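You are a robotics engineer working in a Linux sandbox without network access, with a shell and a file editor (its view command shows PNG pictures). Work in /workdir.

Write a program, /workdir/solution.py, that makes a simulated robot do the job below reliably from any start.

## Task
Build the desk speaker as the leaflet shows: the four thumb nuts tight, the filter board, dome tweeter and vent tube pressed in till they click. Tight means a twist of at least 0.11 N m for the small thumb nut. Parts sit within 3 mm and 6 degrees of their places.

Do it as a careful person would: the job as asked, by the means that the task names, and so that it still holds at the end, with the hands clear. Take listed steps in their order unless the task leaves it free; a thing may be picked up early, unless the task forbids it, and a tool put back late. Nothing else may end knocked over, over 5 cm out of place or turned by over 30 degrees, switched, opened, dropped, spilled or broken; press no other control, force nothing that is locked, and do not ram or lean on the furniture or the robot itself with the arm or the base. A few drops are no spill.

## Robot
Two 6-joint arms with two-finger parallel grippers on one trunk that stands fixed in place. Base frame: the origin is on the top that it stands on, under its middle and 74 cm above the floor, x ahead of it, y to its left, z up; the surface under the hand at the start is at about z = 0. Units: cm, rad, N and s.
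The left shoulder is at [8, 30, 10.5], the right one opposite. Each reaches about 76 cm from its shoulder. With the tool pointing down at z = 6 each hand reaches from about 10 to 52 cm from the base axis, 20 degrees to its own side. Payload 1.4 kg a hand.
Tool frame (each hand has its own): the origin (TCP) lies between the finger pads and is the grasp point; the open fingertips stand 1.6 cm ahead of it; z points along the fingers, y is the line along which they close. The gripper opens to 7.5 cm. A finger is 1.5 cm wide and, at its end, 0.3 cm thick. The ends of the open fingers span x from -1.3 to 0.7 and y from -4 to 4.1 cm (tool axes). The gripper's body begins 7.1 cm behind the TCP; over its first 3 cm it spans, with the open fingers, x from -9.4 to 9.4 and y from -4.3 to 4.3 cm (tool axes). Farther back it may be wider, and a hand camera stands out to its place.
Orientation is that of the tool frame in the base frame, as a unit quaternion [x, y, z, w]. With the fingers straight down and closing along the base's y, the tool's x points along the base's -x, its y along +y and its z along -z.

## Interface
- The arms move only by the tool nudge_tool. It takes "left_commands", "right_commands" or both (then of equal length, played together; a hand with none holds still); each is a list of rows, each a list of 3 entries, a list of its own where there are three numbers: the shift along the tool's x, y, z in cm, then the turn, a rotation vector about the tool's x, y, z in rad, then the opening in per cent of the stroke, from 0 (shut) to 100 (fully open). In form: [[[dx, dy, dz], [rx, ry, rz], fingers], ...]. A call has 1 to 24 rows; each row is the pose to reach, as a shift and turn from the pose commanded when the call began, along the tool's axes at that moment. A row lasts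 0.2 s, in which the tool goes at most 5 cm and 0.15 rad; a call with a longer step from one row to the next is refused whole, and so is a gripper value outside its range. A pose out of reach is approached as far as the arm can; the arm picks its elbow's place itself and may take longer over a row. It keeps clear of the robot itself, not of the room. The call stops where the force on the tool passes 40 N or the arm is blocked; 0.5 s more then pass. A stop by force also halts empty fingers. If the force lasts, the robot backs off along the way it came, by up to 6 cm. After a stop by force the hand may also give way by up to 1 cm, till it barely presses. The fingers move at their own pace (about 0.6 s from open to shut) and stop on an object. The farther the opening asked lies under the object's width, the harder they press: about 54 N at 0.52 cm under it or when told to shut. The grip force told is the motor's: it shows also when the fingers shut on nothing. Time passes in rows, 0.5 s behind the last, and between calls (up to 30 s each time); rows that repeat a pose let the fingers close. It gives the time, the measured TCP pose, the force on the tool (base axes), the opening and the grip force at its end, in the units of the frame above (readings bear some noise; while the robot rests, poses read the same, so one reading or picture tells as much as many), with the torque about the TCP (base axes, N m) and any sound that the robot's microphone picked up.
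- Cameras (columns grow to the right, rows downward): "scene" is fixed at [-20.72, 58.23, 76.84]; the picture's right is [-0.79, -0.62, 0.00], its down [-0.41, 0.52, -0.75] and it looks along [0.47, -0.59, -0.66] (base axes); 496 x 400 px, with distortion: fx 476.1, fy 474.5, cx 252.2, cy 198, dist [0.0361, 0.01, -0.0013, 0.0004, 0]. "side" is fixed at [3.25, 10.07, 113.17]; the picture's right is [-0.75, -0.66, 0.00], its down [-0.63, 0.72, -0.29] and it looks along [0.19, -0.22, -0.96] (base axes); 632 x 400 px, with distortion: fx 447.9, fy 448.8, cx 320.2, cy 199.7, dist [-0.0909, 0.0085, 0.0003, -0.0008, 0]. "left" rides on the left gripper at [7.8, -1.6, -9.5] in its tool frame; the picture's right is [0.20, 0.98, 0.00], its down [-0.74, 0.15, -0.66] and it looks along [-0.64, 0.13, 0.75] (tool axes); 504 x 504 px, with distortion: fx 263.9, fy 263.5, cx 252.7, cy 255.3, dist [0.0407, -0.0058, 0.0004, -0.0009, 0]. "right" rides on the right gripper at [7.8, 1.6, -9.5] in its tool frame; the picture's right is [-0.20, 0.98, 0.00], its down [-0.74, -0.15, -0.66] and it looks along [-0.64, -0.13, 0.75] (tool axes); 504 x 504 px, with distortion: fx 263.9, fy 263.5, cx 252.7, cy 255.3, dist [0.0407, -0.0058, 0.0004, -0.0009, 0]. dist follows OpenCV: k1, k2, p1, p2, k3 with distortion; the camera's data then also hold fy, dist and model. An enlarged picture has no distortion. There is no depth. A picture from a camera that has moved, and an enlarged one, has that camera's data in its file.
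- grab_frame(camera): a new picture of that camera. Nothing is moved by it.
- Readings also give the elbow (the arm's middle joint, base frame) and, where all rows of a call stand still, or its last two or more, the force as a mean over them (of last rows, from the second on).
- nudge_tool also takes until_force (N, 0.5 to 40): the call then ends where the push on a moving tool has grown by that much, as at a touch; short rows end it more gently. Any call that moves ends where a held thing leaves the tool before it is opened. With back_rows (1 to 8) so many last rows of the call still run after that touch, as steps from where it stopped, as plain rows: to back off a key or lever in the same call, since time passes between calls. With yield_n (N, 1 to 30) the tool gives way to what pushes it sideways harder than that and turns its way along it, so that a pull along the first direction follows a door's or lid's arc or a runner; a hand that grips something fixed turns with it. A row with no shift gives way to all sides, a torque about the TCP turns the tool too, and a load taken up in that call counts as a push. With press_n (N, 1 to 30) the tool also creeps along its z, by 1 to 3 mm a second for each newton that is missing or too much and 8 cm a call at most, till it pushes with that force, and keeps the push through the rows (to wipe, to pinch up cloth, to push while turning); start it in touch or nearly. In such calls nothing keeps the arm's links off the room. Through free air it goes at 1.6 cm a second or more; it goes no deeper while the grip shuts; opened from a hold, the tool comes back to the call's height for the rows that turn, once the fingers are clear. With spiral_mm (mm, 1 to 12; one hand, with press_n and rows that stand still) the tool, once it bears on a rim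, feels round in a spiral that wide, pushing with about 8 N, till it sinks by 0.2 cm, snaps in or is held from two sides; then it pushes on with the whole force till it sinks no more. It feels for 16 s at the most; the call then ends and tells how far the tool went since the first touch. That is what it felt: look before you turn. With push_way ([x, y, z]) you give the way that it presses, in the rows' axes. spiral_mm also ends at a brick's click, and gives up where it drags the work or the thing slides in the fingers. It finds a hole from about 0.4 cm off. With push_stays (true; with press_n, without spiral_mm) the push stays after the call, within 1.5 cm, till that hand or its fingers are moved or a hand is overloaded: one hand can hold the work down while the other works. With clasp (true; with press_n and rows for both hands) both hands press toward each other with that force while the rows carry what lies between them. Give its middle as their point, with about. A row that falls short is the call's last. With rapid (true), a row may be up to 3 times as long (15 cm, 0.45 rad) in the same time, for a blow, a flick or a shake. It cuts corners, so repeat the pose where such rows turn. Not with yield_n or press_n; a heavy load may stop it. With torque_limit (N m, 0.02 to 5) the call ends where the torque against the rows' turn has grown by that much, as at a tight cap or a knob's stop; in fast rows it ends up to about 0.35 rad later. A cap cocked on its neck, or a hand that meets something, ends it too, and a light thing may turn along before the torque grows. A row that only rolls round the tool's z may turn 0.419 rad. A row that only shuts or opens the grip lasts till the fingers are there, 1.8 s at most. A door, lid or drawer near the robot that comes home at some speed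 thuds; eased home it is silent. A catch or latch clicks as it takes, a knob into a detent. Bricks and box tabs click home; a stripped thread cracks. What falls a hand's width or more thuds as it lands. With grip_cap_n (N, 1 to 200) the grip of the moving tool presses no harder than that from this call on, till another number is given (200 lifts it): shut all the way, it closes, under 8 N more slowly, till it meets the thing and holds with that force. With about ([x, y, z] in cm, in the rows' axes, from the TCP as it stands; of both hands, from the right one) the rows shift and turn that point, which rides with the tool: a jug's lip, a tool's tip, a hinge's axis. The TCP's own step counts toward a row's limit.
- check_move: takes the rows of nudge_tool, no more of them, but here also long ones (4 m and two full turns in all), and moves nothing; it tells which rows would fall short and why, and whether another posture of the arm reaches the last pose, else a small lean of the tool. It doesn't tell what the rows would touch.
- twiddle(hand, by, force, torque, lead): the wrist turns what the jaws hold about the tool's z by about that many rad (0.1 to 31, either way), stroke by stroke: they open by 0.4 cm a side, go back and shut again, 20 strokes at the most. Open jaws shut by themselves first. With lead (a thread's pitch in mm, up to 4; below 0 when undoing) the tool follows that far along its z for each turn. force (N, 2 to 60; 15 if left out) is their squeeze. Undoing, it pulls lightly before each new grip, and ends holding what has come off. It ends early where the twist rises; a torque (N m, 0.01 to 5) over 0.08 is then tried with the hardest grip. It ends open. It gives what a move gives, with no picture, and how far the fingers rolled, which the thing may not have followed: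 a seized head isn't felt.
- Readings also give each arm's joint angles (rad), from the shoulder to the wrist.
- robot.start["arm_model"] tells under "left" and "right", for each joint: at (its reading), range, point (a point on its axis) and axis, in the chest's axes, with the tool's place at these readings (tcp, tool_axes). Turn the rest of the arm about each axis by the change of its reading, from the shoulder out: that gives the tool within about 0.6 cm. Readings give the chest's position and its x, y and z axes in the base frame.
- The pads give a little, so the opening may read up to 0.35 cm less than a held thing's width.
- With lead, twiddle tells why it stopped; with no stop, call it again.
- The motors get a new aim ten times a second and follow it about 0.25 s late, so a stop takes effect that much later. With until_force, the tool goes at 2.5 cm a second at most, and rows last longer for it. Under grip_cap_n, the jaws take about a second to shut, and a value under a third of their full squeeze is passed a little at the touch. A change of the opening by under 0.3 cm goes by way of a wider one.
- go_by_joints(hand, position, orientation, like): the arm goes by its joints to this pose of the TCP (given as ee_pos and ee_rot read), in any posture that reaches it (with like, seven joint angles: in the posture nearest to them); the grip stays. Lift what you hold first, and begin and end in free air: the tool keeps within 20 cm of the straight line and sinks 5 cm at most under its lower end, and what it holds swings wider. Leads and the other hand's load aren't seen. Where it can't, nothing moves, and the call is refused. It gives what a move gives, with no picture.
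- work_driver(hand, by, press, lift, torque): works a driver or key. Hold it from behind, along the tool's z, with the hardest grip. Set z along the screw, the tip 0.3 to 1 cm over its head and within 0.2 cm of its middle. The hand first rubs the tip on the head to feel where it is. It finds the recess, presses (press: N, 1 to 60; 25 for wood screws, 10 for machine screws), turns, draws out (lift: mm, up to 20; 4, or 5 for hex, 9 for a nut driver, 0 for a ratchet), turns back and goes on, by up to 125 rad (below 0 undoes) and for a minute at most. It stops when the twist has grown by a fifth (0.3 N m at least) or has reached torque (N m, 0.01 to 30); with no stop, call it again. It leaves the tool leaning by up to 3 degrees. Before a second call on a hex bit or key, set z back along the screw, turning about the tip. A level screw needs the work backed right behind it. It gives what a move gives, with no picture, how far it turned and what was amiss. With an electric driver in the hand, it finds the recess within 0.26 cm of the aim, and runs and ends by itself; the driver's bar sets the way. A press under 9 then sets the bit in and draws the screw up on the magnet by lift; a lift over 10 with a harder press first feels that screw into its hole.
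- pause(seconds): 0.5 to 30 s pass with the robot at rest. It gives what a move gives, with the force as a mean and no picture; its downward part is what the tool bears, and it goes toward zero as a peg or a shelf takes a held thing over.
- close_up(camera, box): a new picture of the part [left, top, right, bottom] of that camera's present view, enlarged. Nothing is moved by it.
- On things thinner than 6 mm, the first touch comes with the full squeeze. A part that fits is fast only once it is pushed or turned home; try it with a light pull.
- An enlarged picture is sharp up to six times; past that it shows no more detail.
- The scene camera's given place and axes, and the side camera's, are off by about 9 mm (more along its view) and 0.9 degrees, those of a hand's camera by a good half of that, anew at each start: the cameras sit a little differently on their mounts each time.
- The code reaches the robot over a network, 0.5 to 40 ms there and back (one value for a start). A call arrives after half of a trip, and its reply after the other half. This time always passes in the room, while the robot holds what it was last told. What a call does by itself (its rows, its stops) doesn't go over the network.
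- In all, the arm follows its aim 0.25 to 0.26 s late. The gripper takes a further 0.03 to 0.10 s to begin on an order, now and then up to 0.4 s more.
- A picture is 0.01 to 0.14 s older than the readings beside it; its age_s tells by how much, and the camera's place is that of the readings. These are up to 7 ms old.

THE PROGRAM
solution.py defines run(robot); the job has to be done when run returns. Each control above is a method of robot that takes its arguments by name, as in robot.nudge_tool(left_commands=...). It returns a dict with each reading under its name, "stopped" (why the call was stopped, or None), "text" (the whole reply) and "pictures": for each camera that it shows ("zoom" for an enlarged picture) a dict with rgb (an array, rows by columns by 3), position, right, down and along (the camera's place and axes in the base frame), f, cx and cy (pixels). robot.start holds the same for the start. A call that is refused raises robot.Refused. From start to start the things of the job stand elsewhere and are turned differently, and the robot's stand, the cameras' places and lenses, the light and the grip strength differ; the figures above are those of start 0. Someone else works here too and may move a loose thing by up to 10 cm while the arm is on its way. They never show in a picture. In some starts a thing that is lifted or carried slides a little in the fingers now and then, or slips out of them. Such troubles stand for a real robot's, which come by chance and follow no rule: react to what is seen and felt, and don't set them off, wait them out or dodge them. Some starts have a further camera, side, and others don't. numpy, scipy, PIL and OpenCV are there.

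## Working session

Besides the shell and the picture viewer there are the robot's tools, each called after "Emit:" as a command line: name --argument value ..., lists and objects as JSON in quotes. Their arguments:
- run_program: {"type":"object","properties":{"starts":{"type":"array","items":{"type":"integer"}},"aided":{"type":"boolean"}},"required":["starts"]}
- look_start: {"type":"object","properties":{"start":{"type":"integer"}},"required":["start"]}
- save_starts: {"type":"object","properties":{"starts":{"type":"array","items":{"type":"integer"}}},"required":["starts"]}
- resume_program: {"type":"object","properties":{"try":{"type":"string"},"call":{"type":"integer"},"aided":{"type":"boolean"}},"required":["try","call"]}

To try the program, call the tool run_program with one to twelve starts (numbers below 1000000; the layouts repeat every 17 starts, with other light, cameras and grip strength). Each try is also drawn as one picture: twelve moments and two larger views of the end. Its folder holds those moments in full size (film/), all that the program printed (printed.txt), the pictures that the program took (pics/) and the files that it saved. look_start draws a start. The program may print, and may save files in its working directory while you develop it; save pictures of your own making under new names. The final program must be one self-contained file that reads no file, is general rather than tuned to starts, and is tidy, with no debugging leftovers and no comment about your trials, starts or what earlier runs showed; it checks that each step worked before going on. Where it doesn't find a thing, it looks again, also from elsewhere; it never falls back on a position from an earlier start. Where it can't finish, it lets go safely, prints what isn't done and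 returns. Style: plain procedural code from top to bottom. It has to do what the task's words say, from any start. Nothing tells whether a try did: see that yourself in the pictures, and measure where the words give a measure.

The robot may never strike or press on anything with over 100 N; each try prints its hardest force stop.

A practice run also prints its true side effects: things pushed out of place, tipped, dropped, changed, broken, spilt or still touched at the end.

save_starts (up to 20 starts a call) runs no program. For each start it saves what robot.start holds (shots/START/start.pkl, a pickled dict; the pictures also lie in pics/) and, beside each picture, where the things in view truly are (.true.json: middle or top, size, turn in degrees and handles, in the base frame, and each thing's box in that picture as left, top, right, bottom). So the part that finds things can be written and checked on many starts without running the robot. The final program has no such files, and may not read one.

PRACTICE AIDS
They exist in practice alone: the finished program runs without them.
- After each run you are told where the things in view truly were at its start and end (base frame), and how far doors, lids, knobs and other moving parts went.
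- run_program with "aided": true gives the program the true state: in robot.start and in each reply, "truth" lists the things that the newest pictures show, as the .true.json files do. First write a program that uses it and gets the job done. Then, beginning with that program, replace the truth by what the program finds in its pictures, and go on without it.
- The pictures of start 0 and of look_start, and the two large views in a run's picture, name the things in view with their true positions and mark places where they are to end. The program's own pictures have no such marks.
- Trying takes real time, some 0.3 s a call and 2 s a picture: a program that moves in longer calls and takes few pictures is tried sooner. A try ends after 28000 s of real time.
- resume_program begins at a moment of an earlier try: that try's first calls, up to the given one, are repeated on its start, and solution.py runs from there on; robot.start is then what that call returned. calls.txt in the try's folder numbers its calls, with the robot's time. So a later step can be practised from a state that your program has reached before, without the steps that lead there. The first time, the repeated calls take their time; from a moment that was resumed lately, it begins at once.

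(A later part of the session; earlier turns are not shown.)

```bash
cd /workdir; sed -n '/CHECKPOINT step 7/,$p' runs/017_start87/log.txt | grep -v "] end " | cut -c1-230
```

```text
[334] CHECKPOINT step 7 call 334 cpu 71 wall 862
[335] fit scene pic103 cabinet loose share 0.50 col 0.99 blur 0.1 d [-0.01  0.02  0.01] [-0. -0. -0.]
[335] fit scene pic103 baffle loose share 0.57 col 0.98 blur 0.1 d [-0.    0.    0.01] [ 0. -0.  0.]
[335] fit scene pic103 holder loose share 0.62 col 0.99 blur 0.1 d [0.02 0.01 0.  ] [0. 0. 0.]
[335] fit scene pic103 driver loose share 0.56 col 0.67 blur 1.2 d [0. 0. 0.] [ 0. -0. -0.]
[335] bolts 64.75 0.03319755187229494 0.020395086787487936 2.2197473018788196
[335] leaflet 1.1 False
[336] fit side pic104 cabinet loose share 0.69 col 1.00 blur 0.1 d [ 0.03 -0.05  0.  ] [0. 0. 0.]
[336] fit side pic104 baffle loose share 0.75 col 0.98 blur 0.1 d [-0.    0.    0.01] [ 0. -0.  0.]
[336] fit side pic104 holder loose share 0.72 col 1.00 blur 0.1 d [-0.01 -0.   -0.  ] [ 0.  0. -0.]
[336] fit side pic104 driver loose share 0.69 col 0.75 blur 1.2 d [-0. -0.  0.] [ 0.  0. -0.]
[336] bolts 66.0 0.037900321737909214 0.016742270356081668 2.693750379583399
[336] leaflet 1.1 False
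[336] PLAN baffle ('right', 2, 24, 12, False, 2.55)
[336] travel left [-0.71 -0.18  1.49  1.2   1.56 -0.  ] 21
[337] nudge_tool left t=497.0 rows 9  at [28.62 49.33 25.61] lag [0.07 0.08 0.56] F [0.0, -1.9, -1.6] gap 2.04 0.0 
[337] travel right [0.34 0.93 0.73 1.06 1.73 0.28] 46
[338] nudge_tool right t=499.7 rows 11  at [ 57.46 -12.91   7.18] lag [ 0.11  0.19 -0.55] F [-5.2, -2.7, -0.6] gap 4.36 0.0 
[339] fit right pic105 baffle loose share 0.78 col 1.00 blur 8.7 d [-0.32 -0.53  0.34] [-0.6  0.5 -0. ]
[340] nudge_tool right t=502.8 rows 12  at [ 58.92 -12.3    2.88] lag [-0.16 -0.04 -0.37] F [-0.4, -0.2, -0.5] gap 4.36 0.1 
[341] fit right pic106 baffle loose share 0.67 col 0.98 blur 1.1 d [-0.03  0.07  0.02] [-0.1  0.  -0. ]
[342] nudge_tool right t=505.2 rows 9  at [ 58.77 -12.3    2.05] lag [0.03 0.03 0.13] F [0.9, 0.6, -0.8] gap 4.36 0.1 
[342] settle [-0.03 -0.    0.05] [-0.15  0.04  0.14]
[343] nudge_tool right t=506.3 rows 2  at [ 58.84 -12.31   2.05] lag [-0.08  0.01 -0.02] F [-2.9, -0.9, 0.6] gap 3.15 59.9 
[344] nudge_tool right t=507.6 rows 4  at [ 58.03 -12.54   4.8 ] lag [0.85 0.28 1.18] F [0.2, -0.1, -2.0] gap 3.15 60.4 
[345] fit right pic107 baffle held share 0.86 col 0.98 blur 4.1 d [ 0.21 -0.05  0.07] [-0.3  0.2  0.2]
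[345] travel right [-0.02 -0.32  2.38  1.11  1.17 -1.58] 81
[346] nudge_tool right t=512.5 rows 20  at [ 23.32 -27.49   4.61] lag [0.22 0.27 0.18] F [0.2, 1.0, -1.3] gap 3.15 60.1 
[347] fit right pic108 baffle held share 0.82 col 0.92 blur 1.0 d [ 0.01 -0.01 -0.  ] [-0.1 -0.1  0. ]
[348] nudge_tool right t=515.4 rows 11  at [ 23.25 -27.5    2.06] lag [0.33 0.25 0.29] F [0.2, -0.7, -1.7] gap 3.15 60.3 
[349] nudge_tool right t=516.7 rows 4  at [ 23.44 -27.28   1.69] lag [ 0.13 -0.02 -0.35] F [-1.7, -1.8, 2.3] gap 3.15 59.7 
[350] nudge_tool right t=517.4 rows 1  at [ 23.44 -27.3    1.7 ] lag [ 0.02  0.04 -0.02] F [0.3, -0.2, -3.6] gap 3.15 60.2 
[351] nudge_tool right t=518.5 rows 2  at [ 23.49 -27.21   1.81] lag [-0.04 -0.07 -0.13] F [0.8, 0.6, -0.4] gap 3.96 0.0 
[352] nudge_tool right t=519.8 rows 4  at [ 23.62 -27.06   5.82] lag [-0.14 -0.13 -0.06] F [0.8, 0.0, -0.9] gap 3.96 0.0 
[352] PLAN baffle ('left', 2, 36, 0, True, 2.99)
[352] travel right [-0.   -0.16  1.47  1.24  1.58  0.01] 33
[353] nudge_tool right t=523.4 rows 15  at [ 35.55 -29.87  26.8 ] lag [ 0.06  0.05 -0.24] F [0.5, -1.2, 0.4] gap 3.96 0.1 
[353] travel left [ 1.22  0.87  0.91  0.71  1.35 -0.28] 74
[354] nudge_tool left t=526.8 rows 14  at [49.46 11.31 18.29] lag [ 0.19 -0.33 -0.19] F [2.5, -0.6, 1.1] gap 4.45 0.0 
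[355] nudge_tool left t=530.1 rows 14  at [ 23.79 -24.98   5.71] lag [-0.14 -0.25 -0.28] F [1.4, -1.1, 0.7] gap 4.45 0.0 
[356] fit left pic109 baffle loose share 0.87 col 1.00 blur 13.5 d [ 0.32 -0.12 -0.01] [-0.1 -0.1  0.2]
[357] nudge_tool left t=533.1 rows 12  at [ 23.51 -26.92   2.21] lag [-0.12  0.08 -0.02] F [-1.8, 6.0, -1.4] gap 4.45 0.1 
[358] fit left pic110 baffle loose share 0.83 col 1.00 blur 2.5 d [-0.06  0.12 -0.06] [-0.1  0.   0. ]
[359] nudge_tool left t=535.5 rows 9  at [ 23.29 -26.82   1.77] lag [0.12 0.   0.01] F [-0.5, -0.4, 0.2] gap 4.45 0.1 
[359] settle [ 0.13 -0.01  0.03] [-0.    0.01 -0.08]
[360] nudge_tool left t=537.8 rows 9  at [ 23.42 -26.84   1.89] lag [-0.1  -0.04 -0.09] F [-1.1, 5.1, 0.2] gap 4.45 0.0 
[360] settle [-0.01  0.01 -0.1 ] [0.02 0.05 0.02]
[361] nudge_tool left t=539.0 rows 2  at [ 23.4  -26.95   1.96] lag [ 0.05  0.13 -0.08] F [0.3, -1.5, -0.3] gap 3.17 59.9 
[362] nudge_tool left t=540.5 rows 5  at [ 23.2  -26.38   4.75] lag [ 0.23 -0.54  1.24] F [1.4, -4.3, -0.6] gap 3.08 60.3  left hand out of reach, approached as far as the arm can: row 5 (row 5: the arm would meet the other arm; s
[363] fit left pic111 baffle held share 0.00 col 0.00 blur 9.0 d [0. 0. 0.] [0. 0. 0.]
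[363] fit left pic111 baffle held share 0.80 col 1.00 blur 34.0 d [ 0.31 -0.03 -1.21] [  0.4 -10.3   0.1]
[363] SLID baffle [ 0.31 -0.03 -1.21  0.01 -0.18  0.  ]
[363] travel left [ 0.01 -0.08  1.92  1.29  2.03  1.58] 85
[364] nudge_tool left t=541.7 rows 18  at [ 23.21 -26.37   4.74] lag [16.17 30.81  8.24] F [1.9, -2.3, -0.2] gap 3.08 59.6  left hand out of reach, approached as far as the arm can: row 1 (row 1: the arm would meet the other arm; 
[364] travel left [ 0.01 -0.08  1.92  1.29  2.03  1.58] 85
[365] nudge_tool left t=542.5 rows 18  at [ 23.21 -26.37   4.73] lag [16.17 30.82  8.24] F [1.5, -2.4, 0.2] gap 3.08 59.2  left hand out of reach, approached as far as the arm can: row 1 (row 1: the arm would meet the other arm; s
[365] travel left [0.36 0.75 1.07 1.08 1.97 1.1 ] 51
[366] nudge_tool left t=543.6 rows 16  at [ 23.21 -26.37   4.73] lag [18.3  19.23  6.62] F [0.6, -2.6, 0.0] gap 3.08 60.5  left hand out of reach, approached as far as the arm can: row 1 (row 1: the arm would meet the other arm; s
[366] travel left [0.36 0.75 1.07 1.08 1.97 1.1 ] 61
[367] nudge_tool left t=544.6 rows 17  at [ 23.21 -26.37   4.73] lag [ 7.9  18.85 14.25] F [0.5, -1.8, -0.8] gap 3.08 59.9  left hand out of reach, approached as far as the arm can: row 1 (row 1: the arm would meet the other arm; 
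[367] travel left [ 1.25  1.21  0.24  1.21  1.4  -0.28] out of range
[367] FAILED 7 baffle
[367] travel left [0.36 0.75 1.07 1.08 1.97 1.1 ] 51
[368] nudge_tool left t=545.7 rows 16  at [ 23.21 -26.37   4.73] lag [18.3  19.23  6.62] F [1.0, -2.1, -0.3] gap 3.08 60.1  left hand out of reach, approached as far as the arm can: row 1 (row 1: the arm would meet the other arm; 
[368] travel left [0.36 0.75 1.07 1.08 1.97 1.1 ] 61
[369] nudge_tool left t=546.7 rows 17  at [ 23.21 -26.36   4.73] lag [ 7.9  18.84 14.25] F [0.5, -2.2, -1.0] gap 3.08 59.8  left hand out of reach, approached as far as the arm can: row 1 (row 1: the arm would meet the other arm; 
[369] travel left [ 1.25  1.21  0.24  1.21  1.4  -0.28] out of range
[369] travel left [-0.71 -0.18  1.49  1.2   1.56 -0.  ] 82
[370] nudge_tool left t=547.5 rows 18  at [ 23.21 -26.36   4.73] lag [25.58 36.48 15.77] F [1.1, -2.5, -1.0] gap 3.08 60.5  left hand out of reach, approached as far as the arm can: row 1 (row 1: the arm would meet the other arm; 
[370] travel left [-0.71 -0.18  1.49  1.2   1.56 -0.  ] 82
[371] nudge_tool left t=548.3 rows 18  at [ 23.21 -26.36   4.73] lag [25.58 36.48 15.77] F [1.4, -1.2, -0.9] gap 3.08 59.7  left hand out of reach, approached as far as the arm can: row 1 (row 1: the arm would meet the other arm; 
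[371] travel left [-0.36 -0.18  1.49  1.2   1.56 -0.  ] 75
[372] nudge_tool left t=549.1 rows 16  at [ 23.21 -26.36   4.73] lag [22.15 30.61 15.83] F [1.8, -2.4, 0.1] gap 3.08 59.3  left hand out of reach, approached as far as the arm can: row 1 (row 1: the arm would meet the other arm; s
[372] travel left [-0.36 -0.18  1.49  1.2   1.56 -0.  ] 75
[373] nudge_tool left t=550.0 rows 16  at [ 23.21 -26.36   4.73] lag [22.15 30.61 15.83] F [1.2, -2.7, -0.6] gap 3.08 60.2  left hand out of reach, approached as far as the arm can: row 1 (row 1: the arm would meet the other arm; 
[373] travel left [-0.01 -0.18  1.49  1.2   1.56 -0.  ] 69
[374] nudge_tool left t=550.8 rows 14  at [ 23.21 -26.35   4.72] lag [17.9  25.41 15.94] F [0.9, -2.9, -0.1] gap 3.08 59.8  left hand out of reach, approached as far as the arm can: row 1 (row 1: the arm would meet the other arm; 
[374] travel left [-0.01 -0.18  1.49  1.2   1.56 -0.  ] 69
[375] nudge_tool left t=551.6 rows 14  at [ 23.21 -26.35   4.72] lag [17.9  25.41 15.94] F [0.7, -2.5, -0.4] gap 3.08 60.2  left hand out of reach, approached as far as the arm can: row 1 (row 1: the arm would meet the other arm; 
[375] travel left [-0.01  0.05  1.28  1.19  1.56 -0.  ] 62
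[376] nudge_tool left t=552.4 rows 14  at [ 23.21 -26.35   4.72] lag [19.97 24.74 14.94] F [1.2, -1.5, -1.0] gap 3.08 60.1  left hand out of reach, approached as far as the arm can: row 1 (row 1: the arm would meet the other arm; 
[376] travel left [-0.01  0.05  1.28  1.19  1.56 -0.  ] 62
[377] nudge_tool left t=553.2 rows 14  at [ 23.21 -26.35   4.72] lag [19.97 24.74 14.94] F [1.3, -2.7, -1.7] gap 3.08 59.9  left hand out of reach, approached as far as the arm can: row 1 (row 1: the arm would meet the other arm; 
[377] travel left [ 0.19  0.05  1.28  1.19  1.56 -0.  ] 58
[378] nudge_tool left t=554.0 rows 22  at [ 23.21 -26.35   4.72] lag [18.23 49.75 20.48] F [0.8, -1.7, -0.1] gap 3.08 59.1  left hand out of reach, approached as far as the arm can: row 1 (row 1: the arm would meet the other arm; 
[378] travel left [ 0.19  0.05  1.28  1.19  1.56 -0.  ] 58
[379] nudge_tool left t=554.8 rows 22  at [ 23.21 -26.35   4.72] lag [18.23 49.75 20.48] F [0.5, -2.2, -1.7] gap 3.08 59.9  left hand out of reach, approached as far as the arm can: row 1 (row 1: the arm would meet the other arm; 
[379] travel left [ 0.49  0.05  1.28  1.19  1.56 -0.  ] 53
[380] nudge_tool left t=555.6 rows 19  at [ 23.21 -26.35   4.72] lag [14.55 39.61 20.48] F [1.4, -2.1, -1.0] gap 3.08 59.9  left hand out of reach, approached as far as the arm can: row 1 (row 1: the arm would meet the other arm; 
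[380] travel left [ 0.49  0.05  1.28  1.19  1.56 -0.  ] 53
[381] nudge_tool left t=556.4 rows 19  at [ 23.21 -26.35   4.72] lag [14.55 39.61 20.48] F [1.0, -2.9, -1.4] gap 3.08 59.6  left hand out of reach, approached as far as the arm can: row 1 (row 1: the arm would meet the other arm; 
[381] rss 198 cpu 77.708540041 pics 111 wall 955.9560930728912
```

```bash
cd /workdir; sed -n '/CHECKPOINT step 2/,/lost brace/p' runs/017_start90/log.txt | cut -c1-260; cat /tmp/pic.py
```

```text
[154] CHECKPOINT step 2 call 154 cpu 83 wall 572
[155] fit scene pic67 baffle loose share 0.45 col 0.75 blur 0.1 d [-0.  0.  0.] [ 0.  0. -0.]
[155] fit scene pic67 baffle loose share 0.42 col 0.76 blur 15.0 d [-0.08  0.05 -0.  ] [ 0.   0.  -0.2]
[155] fit scene pic67 holder loose share 0.58 col 0.88 blur 0.1 d [-0.    0.01 -0.  ] [ 0. -0.  0.]
[155] fit scene pic67 driver loose share 0.59 col 0.79 blur 0.1 d [-0.  0.  0.] [-0. -0. -0.]
[155] bolts 85.75 0.029641365359285465 0.013388372680309835 3.3375576276564067
[155] leaflet 1.5184884 (array([55.,  7.]), np.float64(0.0))
[156] fit side pic68 cabinet loose share 0.73 col 0.95 blur 0.3 d [-0.    0.04  0.  ] [ 0.  -0.   0.1]
[156] fit side pic68 baffle loose share 0.50 col 0.98 blur 0.1 d [-0.   -0.01  0.  ] [ 0.  0. -0.]
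[156] fit side pic68 holder loose share 0.78 col 0.96 blur 0.1 d [-0.   -0.01 -0.  ] [ 0. -0. -0.]
[156] leaflet 1.5184884 (array([55.,  7.]), np.float64(0.0))
[156] PLAN brace ('right', 0, 8, 0, True, 1.15)
[156] travel left [-0.7  -0.16  1.48  1.15  1.57  0.03] 49
[157] nudge_tool left t=298.4 rows 20  at [29.77 49.34 25.01] lag [-0.34 -0.03  0.72] F [1.9, 0.5, 1.6] gap 6.2 0.1 
[157] travel right [0.43 0.21 1.63 1.2  1.61 0.41] 39
[158] nudge_tool right t=301.3 rows 12  at [ 34.46 -16.34   9.73] lag [-0.43  0.52 -0.06] F [-2.9, -3.2, -0.6] gap 2.39 0.0 
[159] fit right pic69 brace loose share 0.70 col 0.99 blur 7.4 d [-0.86 -0.14  0.21] [0.2 0.9 0.5]
[160] nudge_tool right t=304.2 rows 11  at [ 34.08 -15.63   6.54] lag [-0.27  0.35  0.18] F [0.9, 0.4, 0.9] gap 2.39 0.0 
[161] fit right pic70 brace loose share 0.91 col 1.00 blur 2.9 d [ 0.16 -0.09  0.  ] [ 0.1 -0.3 -0.4]
[162] nudge_tool right t=306.7 rows 9  at [ 33.86 -15.4    6.36] lag [ 0.07 -0.06 -0.05] F [-1.9, -0.9, -0.7] gap 2.39 0.0 
[162] settle [ 0.04 -0.01 -0.07] [-0.19  0.01  0.09]
[163] nudge_tool right t=307.8 rows 2  at [ 33.86 -15.44   6.35] lag [0.01 0.01 0.01] F [0.1, -1.5, 0.3] gap 0.78 50.6 
[164] nudge_tool right t=309.3 rows 5  at [ 33.71 -15.24  10.13] lag [ 0.01 -0.01  0.36] F [-0.1, 1.0, -1.1] gap 0.76 50.2 
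[165] fit right pic71 brace held share 0.52 col 0.98 blur 3.9 d [-0.03  0.07 -0.04] [ 0.2 -0.2  0.4]
[165] fit right pic71 brace held share 0.00 col 0.00 blur 11.0 d [0. 0. 0.] [0. 0. 0.]
[165] travel right [0.97 0.33 1.3  1.44 1.64 0.81] 31
[166] nudge_tool right t=312.6 rows 11  at [23.93 -0.52 14.15] lag [-0.04  0.24 -0.28] F [1.3, 0.9, 2.0] gap 0.76 50.0 
[167] fit right pic72 cabinet loose share 0.86 col 0.98 blur 2.7 d [-0.27  0.37  0.09] [ 0.4 -0.   0.2]
[168] fit right pic73 brace held share 0.52 col 0.81 blur 1.5 d [-0.03 -0.   -0.01] [-0.1  0.2  0.1]
[169] nudge_tool right t=315.2 rows 9  at [23.82  0.05 13.4 ] lag [0.03 0.11 0.13] F [0.6, 0.4, 0.8] gap 0.76 50.3 
[170] fit right pic74 cabinet loose share 0.83 col 0.98 blur 1.7 d [-0.07  0.15  0.03] [ 0.3 -0.  -0.1]
[170] fit right pic74 brace held share 0.57 col 0.83 blur 1.3 d [-0.02 -0.01 -0.01] [-0.1  0.1  0. ]
[171] nudge_tool right t=317.8 rows 9  at [23.82  0.15 13.28] lag [-0.02 -0.01 -0.02] F [0.1, -0.6, -1.9] gap 0.76 49.7 
[171] settle [-0.03 -0.01 -0.03] [-0.13  0.05  0.07]
[172] nudge_tool right t=319.3 rows 5  at [23.76  0.04 12.36] lag [ 0.    0.05 -0.27] F [0.9, 1.1, 1.0] gap 0.77 50.2 
[172] ENTER brace 0 [ 0.11 -0.07 -0.59] [-0.12 -0.4  -0.02]
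[173] nudge_tool right t=321.4 rows 14 {'until_force': 8} at [23.2  -0.2  10.29] lag [ 0.52  0.72 -4.73] F [-1.0, -1.7, -1.8] gap 0.77 49.8 stopped in row 8 (right hand): the force on the tool changed b
[174] fit right pic75 cabinet loose share 0.82 col 0.98 blur 2.3 d [ 0.13 -0.22 -0.02] [-0.1 -0.1 -0.1]
[174] fit right pic75 brace held share 0.28 col 0.74 blur 1.3 d [-0.03  0.01  0.03] [ 0.1  0.3 -0. ]
[174] fit right pic75 brace held share 0.00 col 0.00 blur 9.3 d [0. 0. 0.] [0. 0. 0.]
[175] nudge_tool right t=323.8 rows 11 {'until_force': 12.0} at [23.35 -0.07 10.24] lag [ 0.42  0.48 -5.32] F [-1.2, -2.5, -0.8] gap 0.77 50.2 stopped in row 5 (right hand): the force on the tool changed b
[175] PUSH brace [ 0.04 -0.49  3.31] [-0.34  0.59  0.26]
[176] nudge_tool right t=324.7 rows 2  at [23.38 -0.11 10.17] lag [0.43 0.3  0.03] F [1.4, 3.0, 0.9] gap 2.0 0.1 
[177] nudge_tool right t=326.2 rows 5  at [23.   -0.32 15.52] lag [0.31 0.23 0.14] F [-1.2, -2.6, -2.2] gap 2.0 0.2 
[178] fit right pic76 cabinet loose share 0.73 col 0.96 blur 2.0 d [-0.19 -0.02  0.01] [ 0.  0. -0.]
[178] fit right pic76 brace loose share 0.24 col 0.96 blur 3.8 d [-0.03 -0.   -0.25] [ 0.2 -1.1 -0.3]
[178] PLACED brace None [-0.    0.    1.65] [0. 0. 0.] False TRUE in cabinet [2.01 0.63 7.9 ] foot [2.6, 13.1] yaw 2 tilt 33 cabinet [24.6, 1.9, 3.6] -82.0
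[179] nudge_tool right t=327.7 rows 2  at [23.06 -0.39 15.54] lag [0.28 0.2  0.11] F [0.3, -0.4, 0.6] gap 0.0 38.3 
[180] nudge_tool right t=330.6 rows 12  at [23.43 -0.04 10.84] lag [0.45 0.31 0.18] F [-0.7, -1.0, -0.4] gap 0.0 38.8 
[180] settle [0.46 0.25 0.16] [-0.62 -0.71  0.12]
[181] nudge_tool right t=333.0 rows 9  at [23.69  0.4  10.89] lag [ 0.05 -0.14  0.08] F [0.2, 1.1, 0.9] gap 0.0 38.3 
[181] settle [ 0.19 -0.22  0.1 ] [0.29 0.05 0.09]
[182] nudge_tool right t=335.3 rows 9 {'until_force': 12} at [23.92  0.36  7.22] lag [-0.07 -0.08 -0.45] F [-0.3, 0.6, 0.4] gap 0.0 38.3 
[182] PRESS brace 12 -1.5209501896095974 False
[183] nudge_tool right t=337.0 rows 6  at [23.84  0.02  9.61] lag [-0.    0.09  0.27] F [-0.7, -1.0, -1.5] gap 0.0 39.1 
[184] nudge_tool right t=338.1 rows 2  at [23.82  0.02  9.68] lag [0.05 0.07 0.19] F [-0.2, -0.2, -0.3] gap 1.99 0.0 
[185] nudge_tool right t=339.4 rows 4  at [23.88 -0.04 13.71] lag [-0.09  0.09 -0.12] F [-2.1, -1.2, -2.3] gap 1.99 0.0 
[186] fit right pic77 cabinet loose share 0.68 col 0.94 blur 2.4 d [-0.15 -0.16 -0.01] [-0.  -0.  -0.1]
[186] fit right pic77 brace loose share 0.10 col 0.76 blur 3.6 d [-0.    0.01  0.3 ] [-0.5  0.5  0. ]
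[186] PLACED brace None [ 0. -0.  0.] [0. 0. 0.] False TRUE in cabinet [2.83 0.71 7.6 ] foot [7.0, 8.1] yaw 90 tilt 91 cabinet [24.6, 1.9, 3.6] -82.0
[186] lost brace [24.01  0.2   1.16]
# pic.py out cols run:pic ... : montage of the program's pictures by DEV pic number
import sys,glob,cv2,numpy as np
ims=[]
for a in sys.argv[2:]:
    r,n=a.split(':'); fs=sorted(f for f in glob.glob(f'/workdir/runs/{r}/pics/*.png') if not f.split('/')[-1].startswith('000_'))
    im=cv2.imread(fs[int(n)-1]); s=500/max(im.shape[:2]); im=cv2.resize(im,None,fx=s,fy=s,interpolation=cv2.INTER_AREA); c=np.zeros((500,500,3),np.uint8); c[:im.shape[0],:im.shape[1]]=im
    cv2.putText(c,a[4:],(3,18),0,.6,(0,255,255),2); ims.append(c)
k=int(sys.argv[1]); ims+=[ims[0]*0]*(-len(ims)%k)
cv2.imwrite('/tmp/a.png',np.vstack([np.hstack(ims[i:i+k]) for i in range(0,len(ims),k)]))
```

```bash
cd /workdir; ls; wc -l src/*
```

```text
dev
pics
runs
shots
solution.py
src
start0
    61 src/0head.py
    47 src/1arm.py
   137 src/2shapes.py
   126 src/3est.py
   183 src/4fit.py
   335 src/5see.py
   264 src/6move.py
   120 src/7survey.py
   188 src/8plan.py
   182 src/9hold.py
   380 src/9job.py
  2023 total
```

```bash
cd /workdir; cat src/9job*
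```

```text
# ---------------------------------------------------------------- the job

# The leaflet's steps: the part, what it goes on, its place there, the heights above that place from which it is
# lowered and at which the fit begins, and the force that seats it.
STEPS = [("board", "cabinet", (6.2, 0, 1.2), 7.0, 0.38, 14), ("ring", "cabinet", (-4.6, 0, 1.2), 7.0, 2.0, 8),
         ("brace", "cabinet", (1.8, 0, 1.2), 7.0, 6.0, 8),
         *[("dowel", "cabinet", (10.3 * a, 5.8 * b, 5.4), 3.0, 1.8, 6) for a, b in CORNERS],
         ("baffle", "cabinet", (0, 0, 7.2), 2.5, 1.2, 10), ("driver", "baffle", (-4.6, 0, -2.42), 5.5, 1.4, 8),
         *[("nut", "baffle", (-4.6 + 3.32 * a, 3.32 * b, 2.1), 1.9, 0.5, 3) for a, b in CORNERS],
         ("tube", "baffle", (6.2, -3.4, -2.4), 4.6, 3.6, 14), ("tweeter", "baffle", (6.2, 2.7, -0.6), 2.8, 1.8, 14)]
CLICKING = ("board", "tube", "tweeter")
# Where the fingertips can press a part home: the height of its top, and by how much they open less than for its grip.
TOPS = {"board": (2.6, 0.9), "ring": (2.2, 1.5), "brace": (5.9, 0.9), "dowel": (3.0, 0.9), "baffle": (1.2, 1.4), "tube": (4.5, 0.85), "tweeter": (2.7, 1.0)}
# For the nuts: the fingers' opening between strokes, the turn in rad down to the seat, and the twist in N m that has to be felt.
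NUT_OPENING, THREAD, TIGHT = 3.8, 38.5, 0.2
# Parts without a chamfer can be tipped in, a corner first: that corner, the lean toward it and how far it starts inside.
TIPPING = {"board": ((2, 2.8), (0.07, 0.05), 0.3), "brace": ((0.45, 5.75), (0.17, 0.035), 0.3),
           "tube": ((1.06, 1.06), (0.1, 0.1), 0.22), "tweeter": ((1.2, 1.2), (0.1, 0.1), 0.22)}


def look_at_work(view, shifts=(0,)):
    """Fits the speaker in a picture, if need be where it has been moved to. Tells whether it was seen."""
    seen = sight(view, work(), 0.4, shifts)
    for thing in known("fitted") + [one("cabinet")]:
        if thing is not work() and thing["kind"] in LANDMARKS:
            sight(view, thing)
    return seen


def other_views(hand, margin):
    """Enlarged pictures of the speaker from the other cameras that have it in view."""
    for name, camera in W["cameras"].items():
        middle = apply(inv(where(camera)) @ where(work()), work()["shape"]["middle"])
        if name != hand and middle[2] > 10 and in_view(camera, project(camera, middle), 20):
            yield snap(name, around(work(), margin))


def find_work(hand):
    """Makes sure of where the speaker stands, with the other cameras if the hand's own can't tell."""
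    return look_at_work(snap(hand), (0.1, 1, 5)) or any(look_at_work(view, (0.1, 1, 5)) for view in other_views(hand, 9))


def misfit(job):
    """Shift and turn of the part from its place."""
    return untwist(inv(job["place"]) @ relative(job["host"], job["thing"])[0])


def aim(job, height, sideways=(0, 0), turn=(0, 0, 0), pivot=(0, 0)):
    """The tool's pose with the part turned about a point of its foot, and that point so high over its place."""
    mouth = where(job["host"]) @ job["place"] @ at(*np.add(pivot, sideways), height)
    return tool_for(job["hand"], mouth @ twist((0, 0, 0, *turn)) @ inv(at(*pivot, 0)))


def inspect(job, thorough):
    """Looks at the part in the fingers and at where it is to go. False if the part is gone."""
    view = snap(job["hand"], around(job["thing"], 1.5))
    seen = look_at_work(view)
    if not check_load(job["hand"], view):
        return False
    for view in other_views(job["hand"], 2.5) if thorough and not seen else ():
        if look_at_work(view, (0.1, 1)):
            loosen(dict(slot=W[job["hand"]]["states"][SLACK]), 3 * SLACK_SPREAD)
            sight(view, job["thing"])
    return True


def drop_in(job, off):
    """Lowers the part straight onto its hole."""
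    hand, entry = job["hand"], job["entry"]
    settle(hand, aim(job, entry + 0.3, off), relative(W[hand], job["thing"])[0][:3, 3], 0.07)
    shift(hand, aim(job, entry - 0.8, off), 0.25)


def tip_in(job):
    """Dips a corner of the part into its hole, slides it against the far side and rights the part there."""
    hand, entry, (corner, lean, inset) = job["hand"], job["entry"], TIPPING[job["thing"]["kind"]]
    points, bodies, ways = hand_points(hand, W[hand]["gap"]), obstacles(hand), []
    for side in np.array(CORNERS):
        turn, pivot = np.array([-side[1] * lean[1], side[0] * lean[0], 0]), side * corner
        script = [(0.4, -inset, 1), (-0.8, -inset, 1), (-0.8, 0.7, 1), (-0.95, 0.5, -0.1), (-1.1, 0, 0)]
        tools = [aim(job, entry + height, side * push, turn * share, pivot) for height, push, share in script]
        qs = [readings_for(hand, T) for T in tools]
        room = min(10 * min(joint_room(q) for q in qs), clearance(hand, qs[:1], points, bodies, tools[:1])[0], 0.5)
        ways.append((room + W["rng"].uniform(0, 0.15), tools))
    tools = max(ways, key=lambda way: way[0])[1]
    land(hand, tools[0])
    poses = [as_read(hand, T) for T in tools]
    nudge(hand, [T for a, b, count in zip(poses, poses[1:], (5, 7, 9, 3)) for T in between(a, b, count)])


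def enter(job, attempt):
    """Starts the part in its hole. False if it stays on the rim or is gone."""
    hand, entry = job["hand"], job["entry"]
    land(hand, aim(job, entry + 0.6))
    if attempt in (2, 5):
        find_work(hand)
    if not inspect(job, attempt > 0):
        return False
    if job["thing"]["kind"] in TIPPING and attempt % 3:
        tip_in(job)
    else:
        drop_in(job, W["rng"].normal(0, 0.035 * max(0, min(attempt - 1, 4)), 2))
    off = misfit(job)
    note("ENTER", job["thing"]["kind"], attempt, off[:3] - (0, 0, entry), np.degrees(off[3:]))  #DEV
    depth = 0.5 if job["thing"]["kind"] == "brace" else min(0.3, 0.55 * entry)
    return off[2] < entry - depth and np.linalg.norm(off[:2]) < 0.3


def bear_down(hand, T, force):
    """Pushes down past a pose until the tool bears with that force, and eases off short of pulling."""
    left = shift(hand, at(0, 0, -0.3 - force / 7) @ T, 0.5, until_force=force)[hand + "_ft_force"][2]
    if left > 7:
        nudge(hand, between(W[hand]["aimed"], at(0, 0, (left - 4) / 9) @ W[hand]["aimed"], 3))


def press_on(job, force):
    """Presses on the part's top with the fingertips. Returns how high over its place they stopped."""
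    hand, thing, way = job["hand"], job["thing"], job["thing"]["way"]
    top, inset = TOPS[thing["kind"]]
    T = where(job["host"]) @ job["place"] @ at(0, 0, top - way["way"][0][2]) @ way["grip"]
    set_fingers(hand, max(0.1, way["width"] - inset))
    settle(hand, at(0, 0, max(0, misfit(job)[2]) + 0.6) @ T, (0, 0, 1.6), 0.12, 2)
    bear_down(hand, T, force)
    height = where(W[hand])[2, 3] - T[2, 3]
    note("PRESS", thing["kind"], force, height, W["clicked"])  #DEV
    shift(hand, at(0, 0, 1.2) @ T, 0.6)
    set_fingers(hand, way["opening"] - 0.4)
    rise(hand, max(0, job["high"] - top + way["way"][0][2] - 1.2))
    return height


def find_placed(job, height, dropped):
    """Looks for the part about so high over its place, and round about if it isn't there or has fallen."""
    thing, host = job["thing"], job["host"]
    put(thing, host, job["place"] @ at(0, 0, height), [0.03, 0.03, 0.3, 0.01, 0.01, 0.01])
    view = snap(job["hand"], around(thing, 2.5))
    look_at_work(view)
    seen = sight(view, thing)
    if seen is False or dropped and not seen:
        put(thing, host, job["place"] @ at(0, 0, job["entry"] / 2), [0.7, 0.7, 0.2 + job["entry"] / 2, 0.1, 0.1, 0.15])
        seen = sight(view, thing, 0.5) or seen
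        if not seen:
            put(thing, host, job["place"], [0.03, 0.03, 0.3, 0.01, 0.01, 0.01])
    return seen


def seat(job, height, dropped):
    """Checks a part that is over its place and out of the fingers, and presses it home if need be. Tells whether it is home."""
    thing, kind = job["thing"], job["thing"]["kind"]
    thing["state"] = "loose"
    for presses in range(4):
        seen, off = find_placed(job, max(height, 0), dropped and not presses), misfit(job)
        note("PLACED", kind, seen, off[:3], np.degrees(off[3:]), W["clicked"], truth_place(thing))  #DEV
        clicked = W["clicked"] and kind in CLICKING
        if not clicked and (seen is False or not seen and (height < -0.8 or dropped and kind not in TOPS)):
            lose(thing)
            break
        if not clicked and (np.linalg.norm(off[:2]) > 0.3 or off[2] > job["entry"] + 0.3):
            break
        if kind in CLICKING:
            home = (presses or off[2] < 0.07) if clicked else presses > 1 and seen and off[2] < 0.05
        else:
            home = off[2] < 0.5 if presses or kind not in TOPS else seen and off[2] < 0.15
        if home:
            put(thing, job["host"], job["place"], [0.03, 0.03, 0.05, 0.003, 0.003, 0.01])
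            thing["state"] = "fitted"
        if home or presses == 3 or kind not in TOPS:
            break
        height = press_on(job, job["force"] + 4 + 7 * presses)
    return thing["state"] == "fitted"


def insert(hand, step, place):
    """Brings the load over its place and seats it. False if it isn't there in the end."""
    kind, host, _, high, entry, force = step
    job = dict(hand=hand, thing=W[hand]["load"], host=one(host), place=place, high=high, entry=entry, force=force)
    W["clicked"] = False
    for _ in range(3):
        above = aim(job, high)
        if not travel(hand, readings_for(hand, above)):
            return False
        find_work(hand)
        if not check_load(hand) or np.linalg.norm(aim(job, high)[:3, 3] - above[:3, 3]) < 1:
            break
    if high - entry > 2 and W[hand]["load"]:
        land(hand, aim(job, high))
    for attempt in range(8):
        if W[hand]["load"] and enter(job, attempt):
            bear_down(hand, aim(job, 0), force)
            if misfit(job)[2] > 0.9 and inspect(job, False):
                bear_down(hand, aim(job, 0), 1.5 * force)
            if W[hand]["load"]:
                height = misfit(job)[2]
                note("PUSH", kind, misfit(job)[:3], np.degrees(misfit(job)[3:]))  #DEV
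                let_go(hand, high)
                return seat(job, height / 2, False)
        if not W[hand]["load"]:
            rise(hand, max(0, high - entry))
            set_fingers(hand, job["thing"]["way"]["opening"])
            return seat(job, 0, True)
        shift(hand, aim(job, entry + 0.6, misfit(job)[:2]), 0.6)
    shift(hand, aim(job, high))
    return False


def nut_tool(turning, angle, height=0.0):
    """The tool's pose with its fingertips round a nut, just over the driver's rim, turned clockwise by an angle."""
    return where(one("baffle")) @ turning["seat"] @ at(0, 0, height, -angle) @ grip_pose((0, 0, 0.6, 0), turning["tilt"], 0)


def widest_swing(nut, seat):
    """The hand and tilt that can turn a nut farthest in one stroke, with the angles at which that begins and ends."""
    angles, offers = np.arange(96) * np.pi / 24, []
    for hand in HANDS:
        points, bodies = hand_points(hand, NUT_OPENING), obstacles(hand, nut, arms=False)
        for tilt in TILTS[np.abs(TILTS) < 0.6]:
            turning = dict(hand=hand, tilt=tilt, seat=seat, nut=nut)
            tools = np.array([nut_tool(turning, angle) for angle in angles[:48]])
            qs = np.array([rough_readings(hand, T) for T in tools])
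            good = np.array([joint_room(q) > 0.06 for q in qs])
            if good.any():
                good[good] = clearance(hand, qs[good], points, bodies, tools[good]) > 0
            for arc in np.split(angles, np.nonzero(~np.tile(good, 2))[0]):
                arc = arc[1:]
                entries = [a for a in arc if joint_room(rough_readings(hand, nut_tool(turning, a, 2.4))) > 0.04]
                if len(arc) > 4 and entries:
                    merit = len(arc) - 12 * abs(tilt) + (hand == W["working"]) - 8 * nut["failed"].count((hand, (None, tilt, 0)))
                    offers.append((merit, dict(turning, first=arc[0], last=arc[-1], angle=entries[len(entries) // 2])))
    return max(offers, key=lambda offer: offer[0])[1] if offers else None


def stroke(turning, first, last, grip):
    """Goes back with open fingers, grips the nut and turns it, pressing lightly. Returns the twist then felt, or None."""
    hand = turning["hand"]
    back, forth = (np.linspace(a, b, 2 + int(abs(b - a) / 0.42)) for a, b in ((turning["angle"], first), (first, last)))
    poses = [as_read(hand, nut_tool(turning, a)) for a in [*back, first]] + [as_read(hand, nut_tool(turning, a, -0.15)) for a in forth[1:]]
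    reply = nudge(hand, [W[hand]["aimed"]] + poses[1:], [NUT_OPENING] * len(back) + [0] * len(forth), rapid=True, grip_cap_n=grip)
    turning["angle"] = last
    note("STROKE", f"{last - first:.2f}", grip, reply[hand + "_moment"], apply(inv(nut_tool(turning, last)) @ where(W[hand]), (0, 0, 1.6)))  #DEV
    return reply[hand + "_moment"][2] if reply["whole"] and W[hand]["gap"] > 1.4 else None


def run_down(turning):
    """Spins a nut down with a light grip, then tightens it with a firm one; the fingers slip before the thread is harmed."""
    nut, first, last, firm = turning["nut"], turning["first"], turning["last"], 0
    for _ in range(90):
        if nut["to go"] > 0:
            felt = stroke(turning, first, min(last, first + nut["to go"] + 0.5), 22)
            nut["to go"] -= last - first
        else:
            felt = stroke(turning, (first + last) / 2 - 0.3, (first + last) / 2 + 0.3, min(54, 42 + 4 * firm))
            firm += 1
            nut["tight"] = nut["tight"] + 1 if felt and felt > TIGHT else nut["tight"]
            nut["to go"] = 4 if firm % 3 == 0 and not nut["tight"] else 0
        if felt is None or nut["tight"] >= 2 or firm > 13:
            break


def tighten(nut, seat):
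    """Screws down a nut that rests on its stud. True when it lies on the driver's rim and has been felt to be tight."""
    nut.update({"to go": THREAD, "tight": 0, "failed": []})
    for _ in range(4):
        turning = widest_swing(nut, seat)
        if turning is None:
            return False
        hand = turning["hand"]
        note("SWING", hand, turning["tilt"], turning["last"] - turning["first"])  #DEV
        nut["failed"].append((hand, (None, turning["tilt"], 0)))
        use(hand)
        W[hand]["opening"] = NUT_OPENING
        if not travel(hand, readings_for(hand, nut_tool(turning, turning["angle"], 2.4))):
            continue
        find_work(hand)
        if look(hand, nut, 1.5) is False:
            lose(nut)
            return False
        for height in (1.6, 0.1):
            land(hand, nut_tool(turning, turning["angle"], height))
            view = snap(hand, around(nut, 1.5))
            look_at_work(view)
            sight(view, nut)
        run_down(turning)
        set_fingers(hand, NUT_OPENING, grip_cap_n=200)
        rise(hand, 2.4)
        put(nut, one("baffle"), seat, [0.03, 0.03, 0.3, 0.005, 0.005, 0.01])
        view = snap(hand, around(nut, 2.0))
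        look_at_work(view)
        sight(view, nut)
        raised = (inv(seat) @ relative(one("baffle"), nut)[0])[2, 3]
        note("TIGHTENED", nut["tight"], raised, truth_place(nut))  #DEV
        if nut["tight"] >= 2 and raised < 0.3:
            return True
        nut.update({"to go": max(nut["to go"], THREAD * raised / 0.5), "tight": 0})
    return False


def find_another(kind):
    """Looks for one more part of a kind, since what was taken for one may be something else."""
    if kind in LANDMARKS or kind == "brace":
        return False
    if not any(thing["kind"] == kind for thing in known("missing")):
        W["things"].append(unfound(kind))
    spare = next(thing for thing in known("missing") if thing["kind"] == kind)
    W["unseen"] = np.maximum(W["unseen"], 0.5)
    return survey(lambda: spare["state"] != "missing", 16)


def next_move(step):
    """The handiest part for a step that can be moved toward its place and the way to do it, or None twice."""
    goal = where(one(step[1])) @ at(*step[2])
    for thing in sorted(loose(step[0]), key=lambda thing: np.linalg.norm(where(thing)[:3, 3] - goal[:3, 3]) + 15 * len(thing["failed"])):
        way = plan(thing, goal, step[3])
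        note("PLAN", step[0], way and (way["hand"], GRIPS[step[0]].index(way["way"][0]), round(np.degrees(way["way"][1])), way["way"][2], way["final"], round(float(way["cost"]), 2)))  #DEV
        if way:
            return thing, way
    return None, None


def do_step(step):
    """Fetches a part and fits it, beginning anew where that fails."""
    kind, host = step[0], one(step[1])
    overlook()
    if not known("fitted"):
        bring_near(host)
    for attempt in range(14):
        if attempt in (6, 10):
            find_another(kind)
        if not survey(lambda: host["state"] != "missing" and loose(kind)):
            return False
        thing, way = next_move(step)
        if way is None:
            if any(drag(thing) for thing in loose(kind)) or find_another(kind):
                continue
            return False
        hand, place = way["hand"], inv(where(host)) @ way["goal"]
        if take(thing, way) and (insert(hand, step, place) if way["final"] else set_down(hand, way["goal"])):
            if way["final"] and (kind != "nut" or tighten(thing, at(*step[2]) @ at(0, 0, -0.5))):
                return True
            if thing["state"] == "fitted":
                return False
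        elif W[hand]["load"] and not put_away(hand):
            return False
    return False


def get_ready(robot):
    """Calibrates and finds the parts. A thing moved meanwhile would pass for a fault of the arms, so then it starts over."""
    for _ in range(3):
        begin(robot)
        calibrate()
        if not W["disturbed"]:
            break
    survey(lambda: not known("missing"), 14)


def clear_hands():
    """Puts down whatever is still held and lifts the hands away."""
    for hand in HANDS:
        if W[hand]["load"] and not put_away(hand):
            print("The", W[hand]["load"]["kind"], "is still in the", hand, "hand: there is no safe place for it within reach.")
    use(None)


def run(robot):
    done = 0
    try:
        if resumed(robot): done = W["step"]  #DEV
        if not DEV["resume"]: get_ready(robot)  #DEV
        get_ready(robot)  #FINAL
        while done < len(STEPS) and do_step(STEPS[done]):  #FINAL
        while done < min(len(STEPS), DEV["stop"]) and (done in DEV["skip"].get(START, ()) or checkpoint(done) or do_step(STEPS[done]) or go_on(done)):  #DEV
            done += 1
        clear_hands()
    except (robot.Refused, np.linalg.LinAlgError) as error:
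        print("Stopped:", error)
        note("FAILED", "exception", __import__("traceback").format_exc())  #DEV
        clear_hands()
    finally:  #DEV
        note_end()  #DEV
    print("The speaker is built." if done == len(STEPS) else "Not done: " + ", ".join(step[0] for step in STEPS[done:]) + ".")
```

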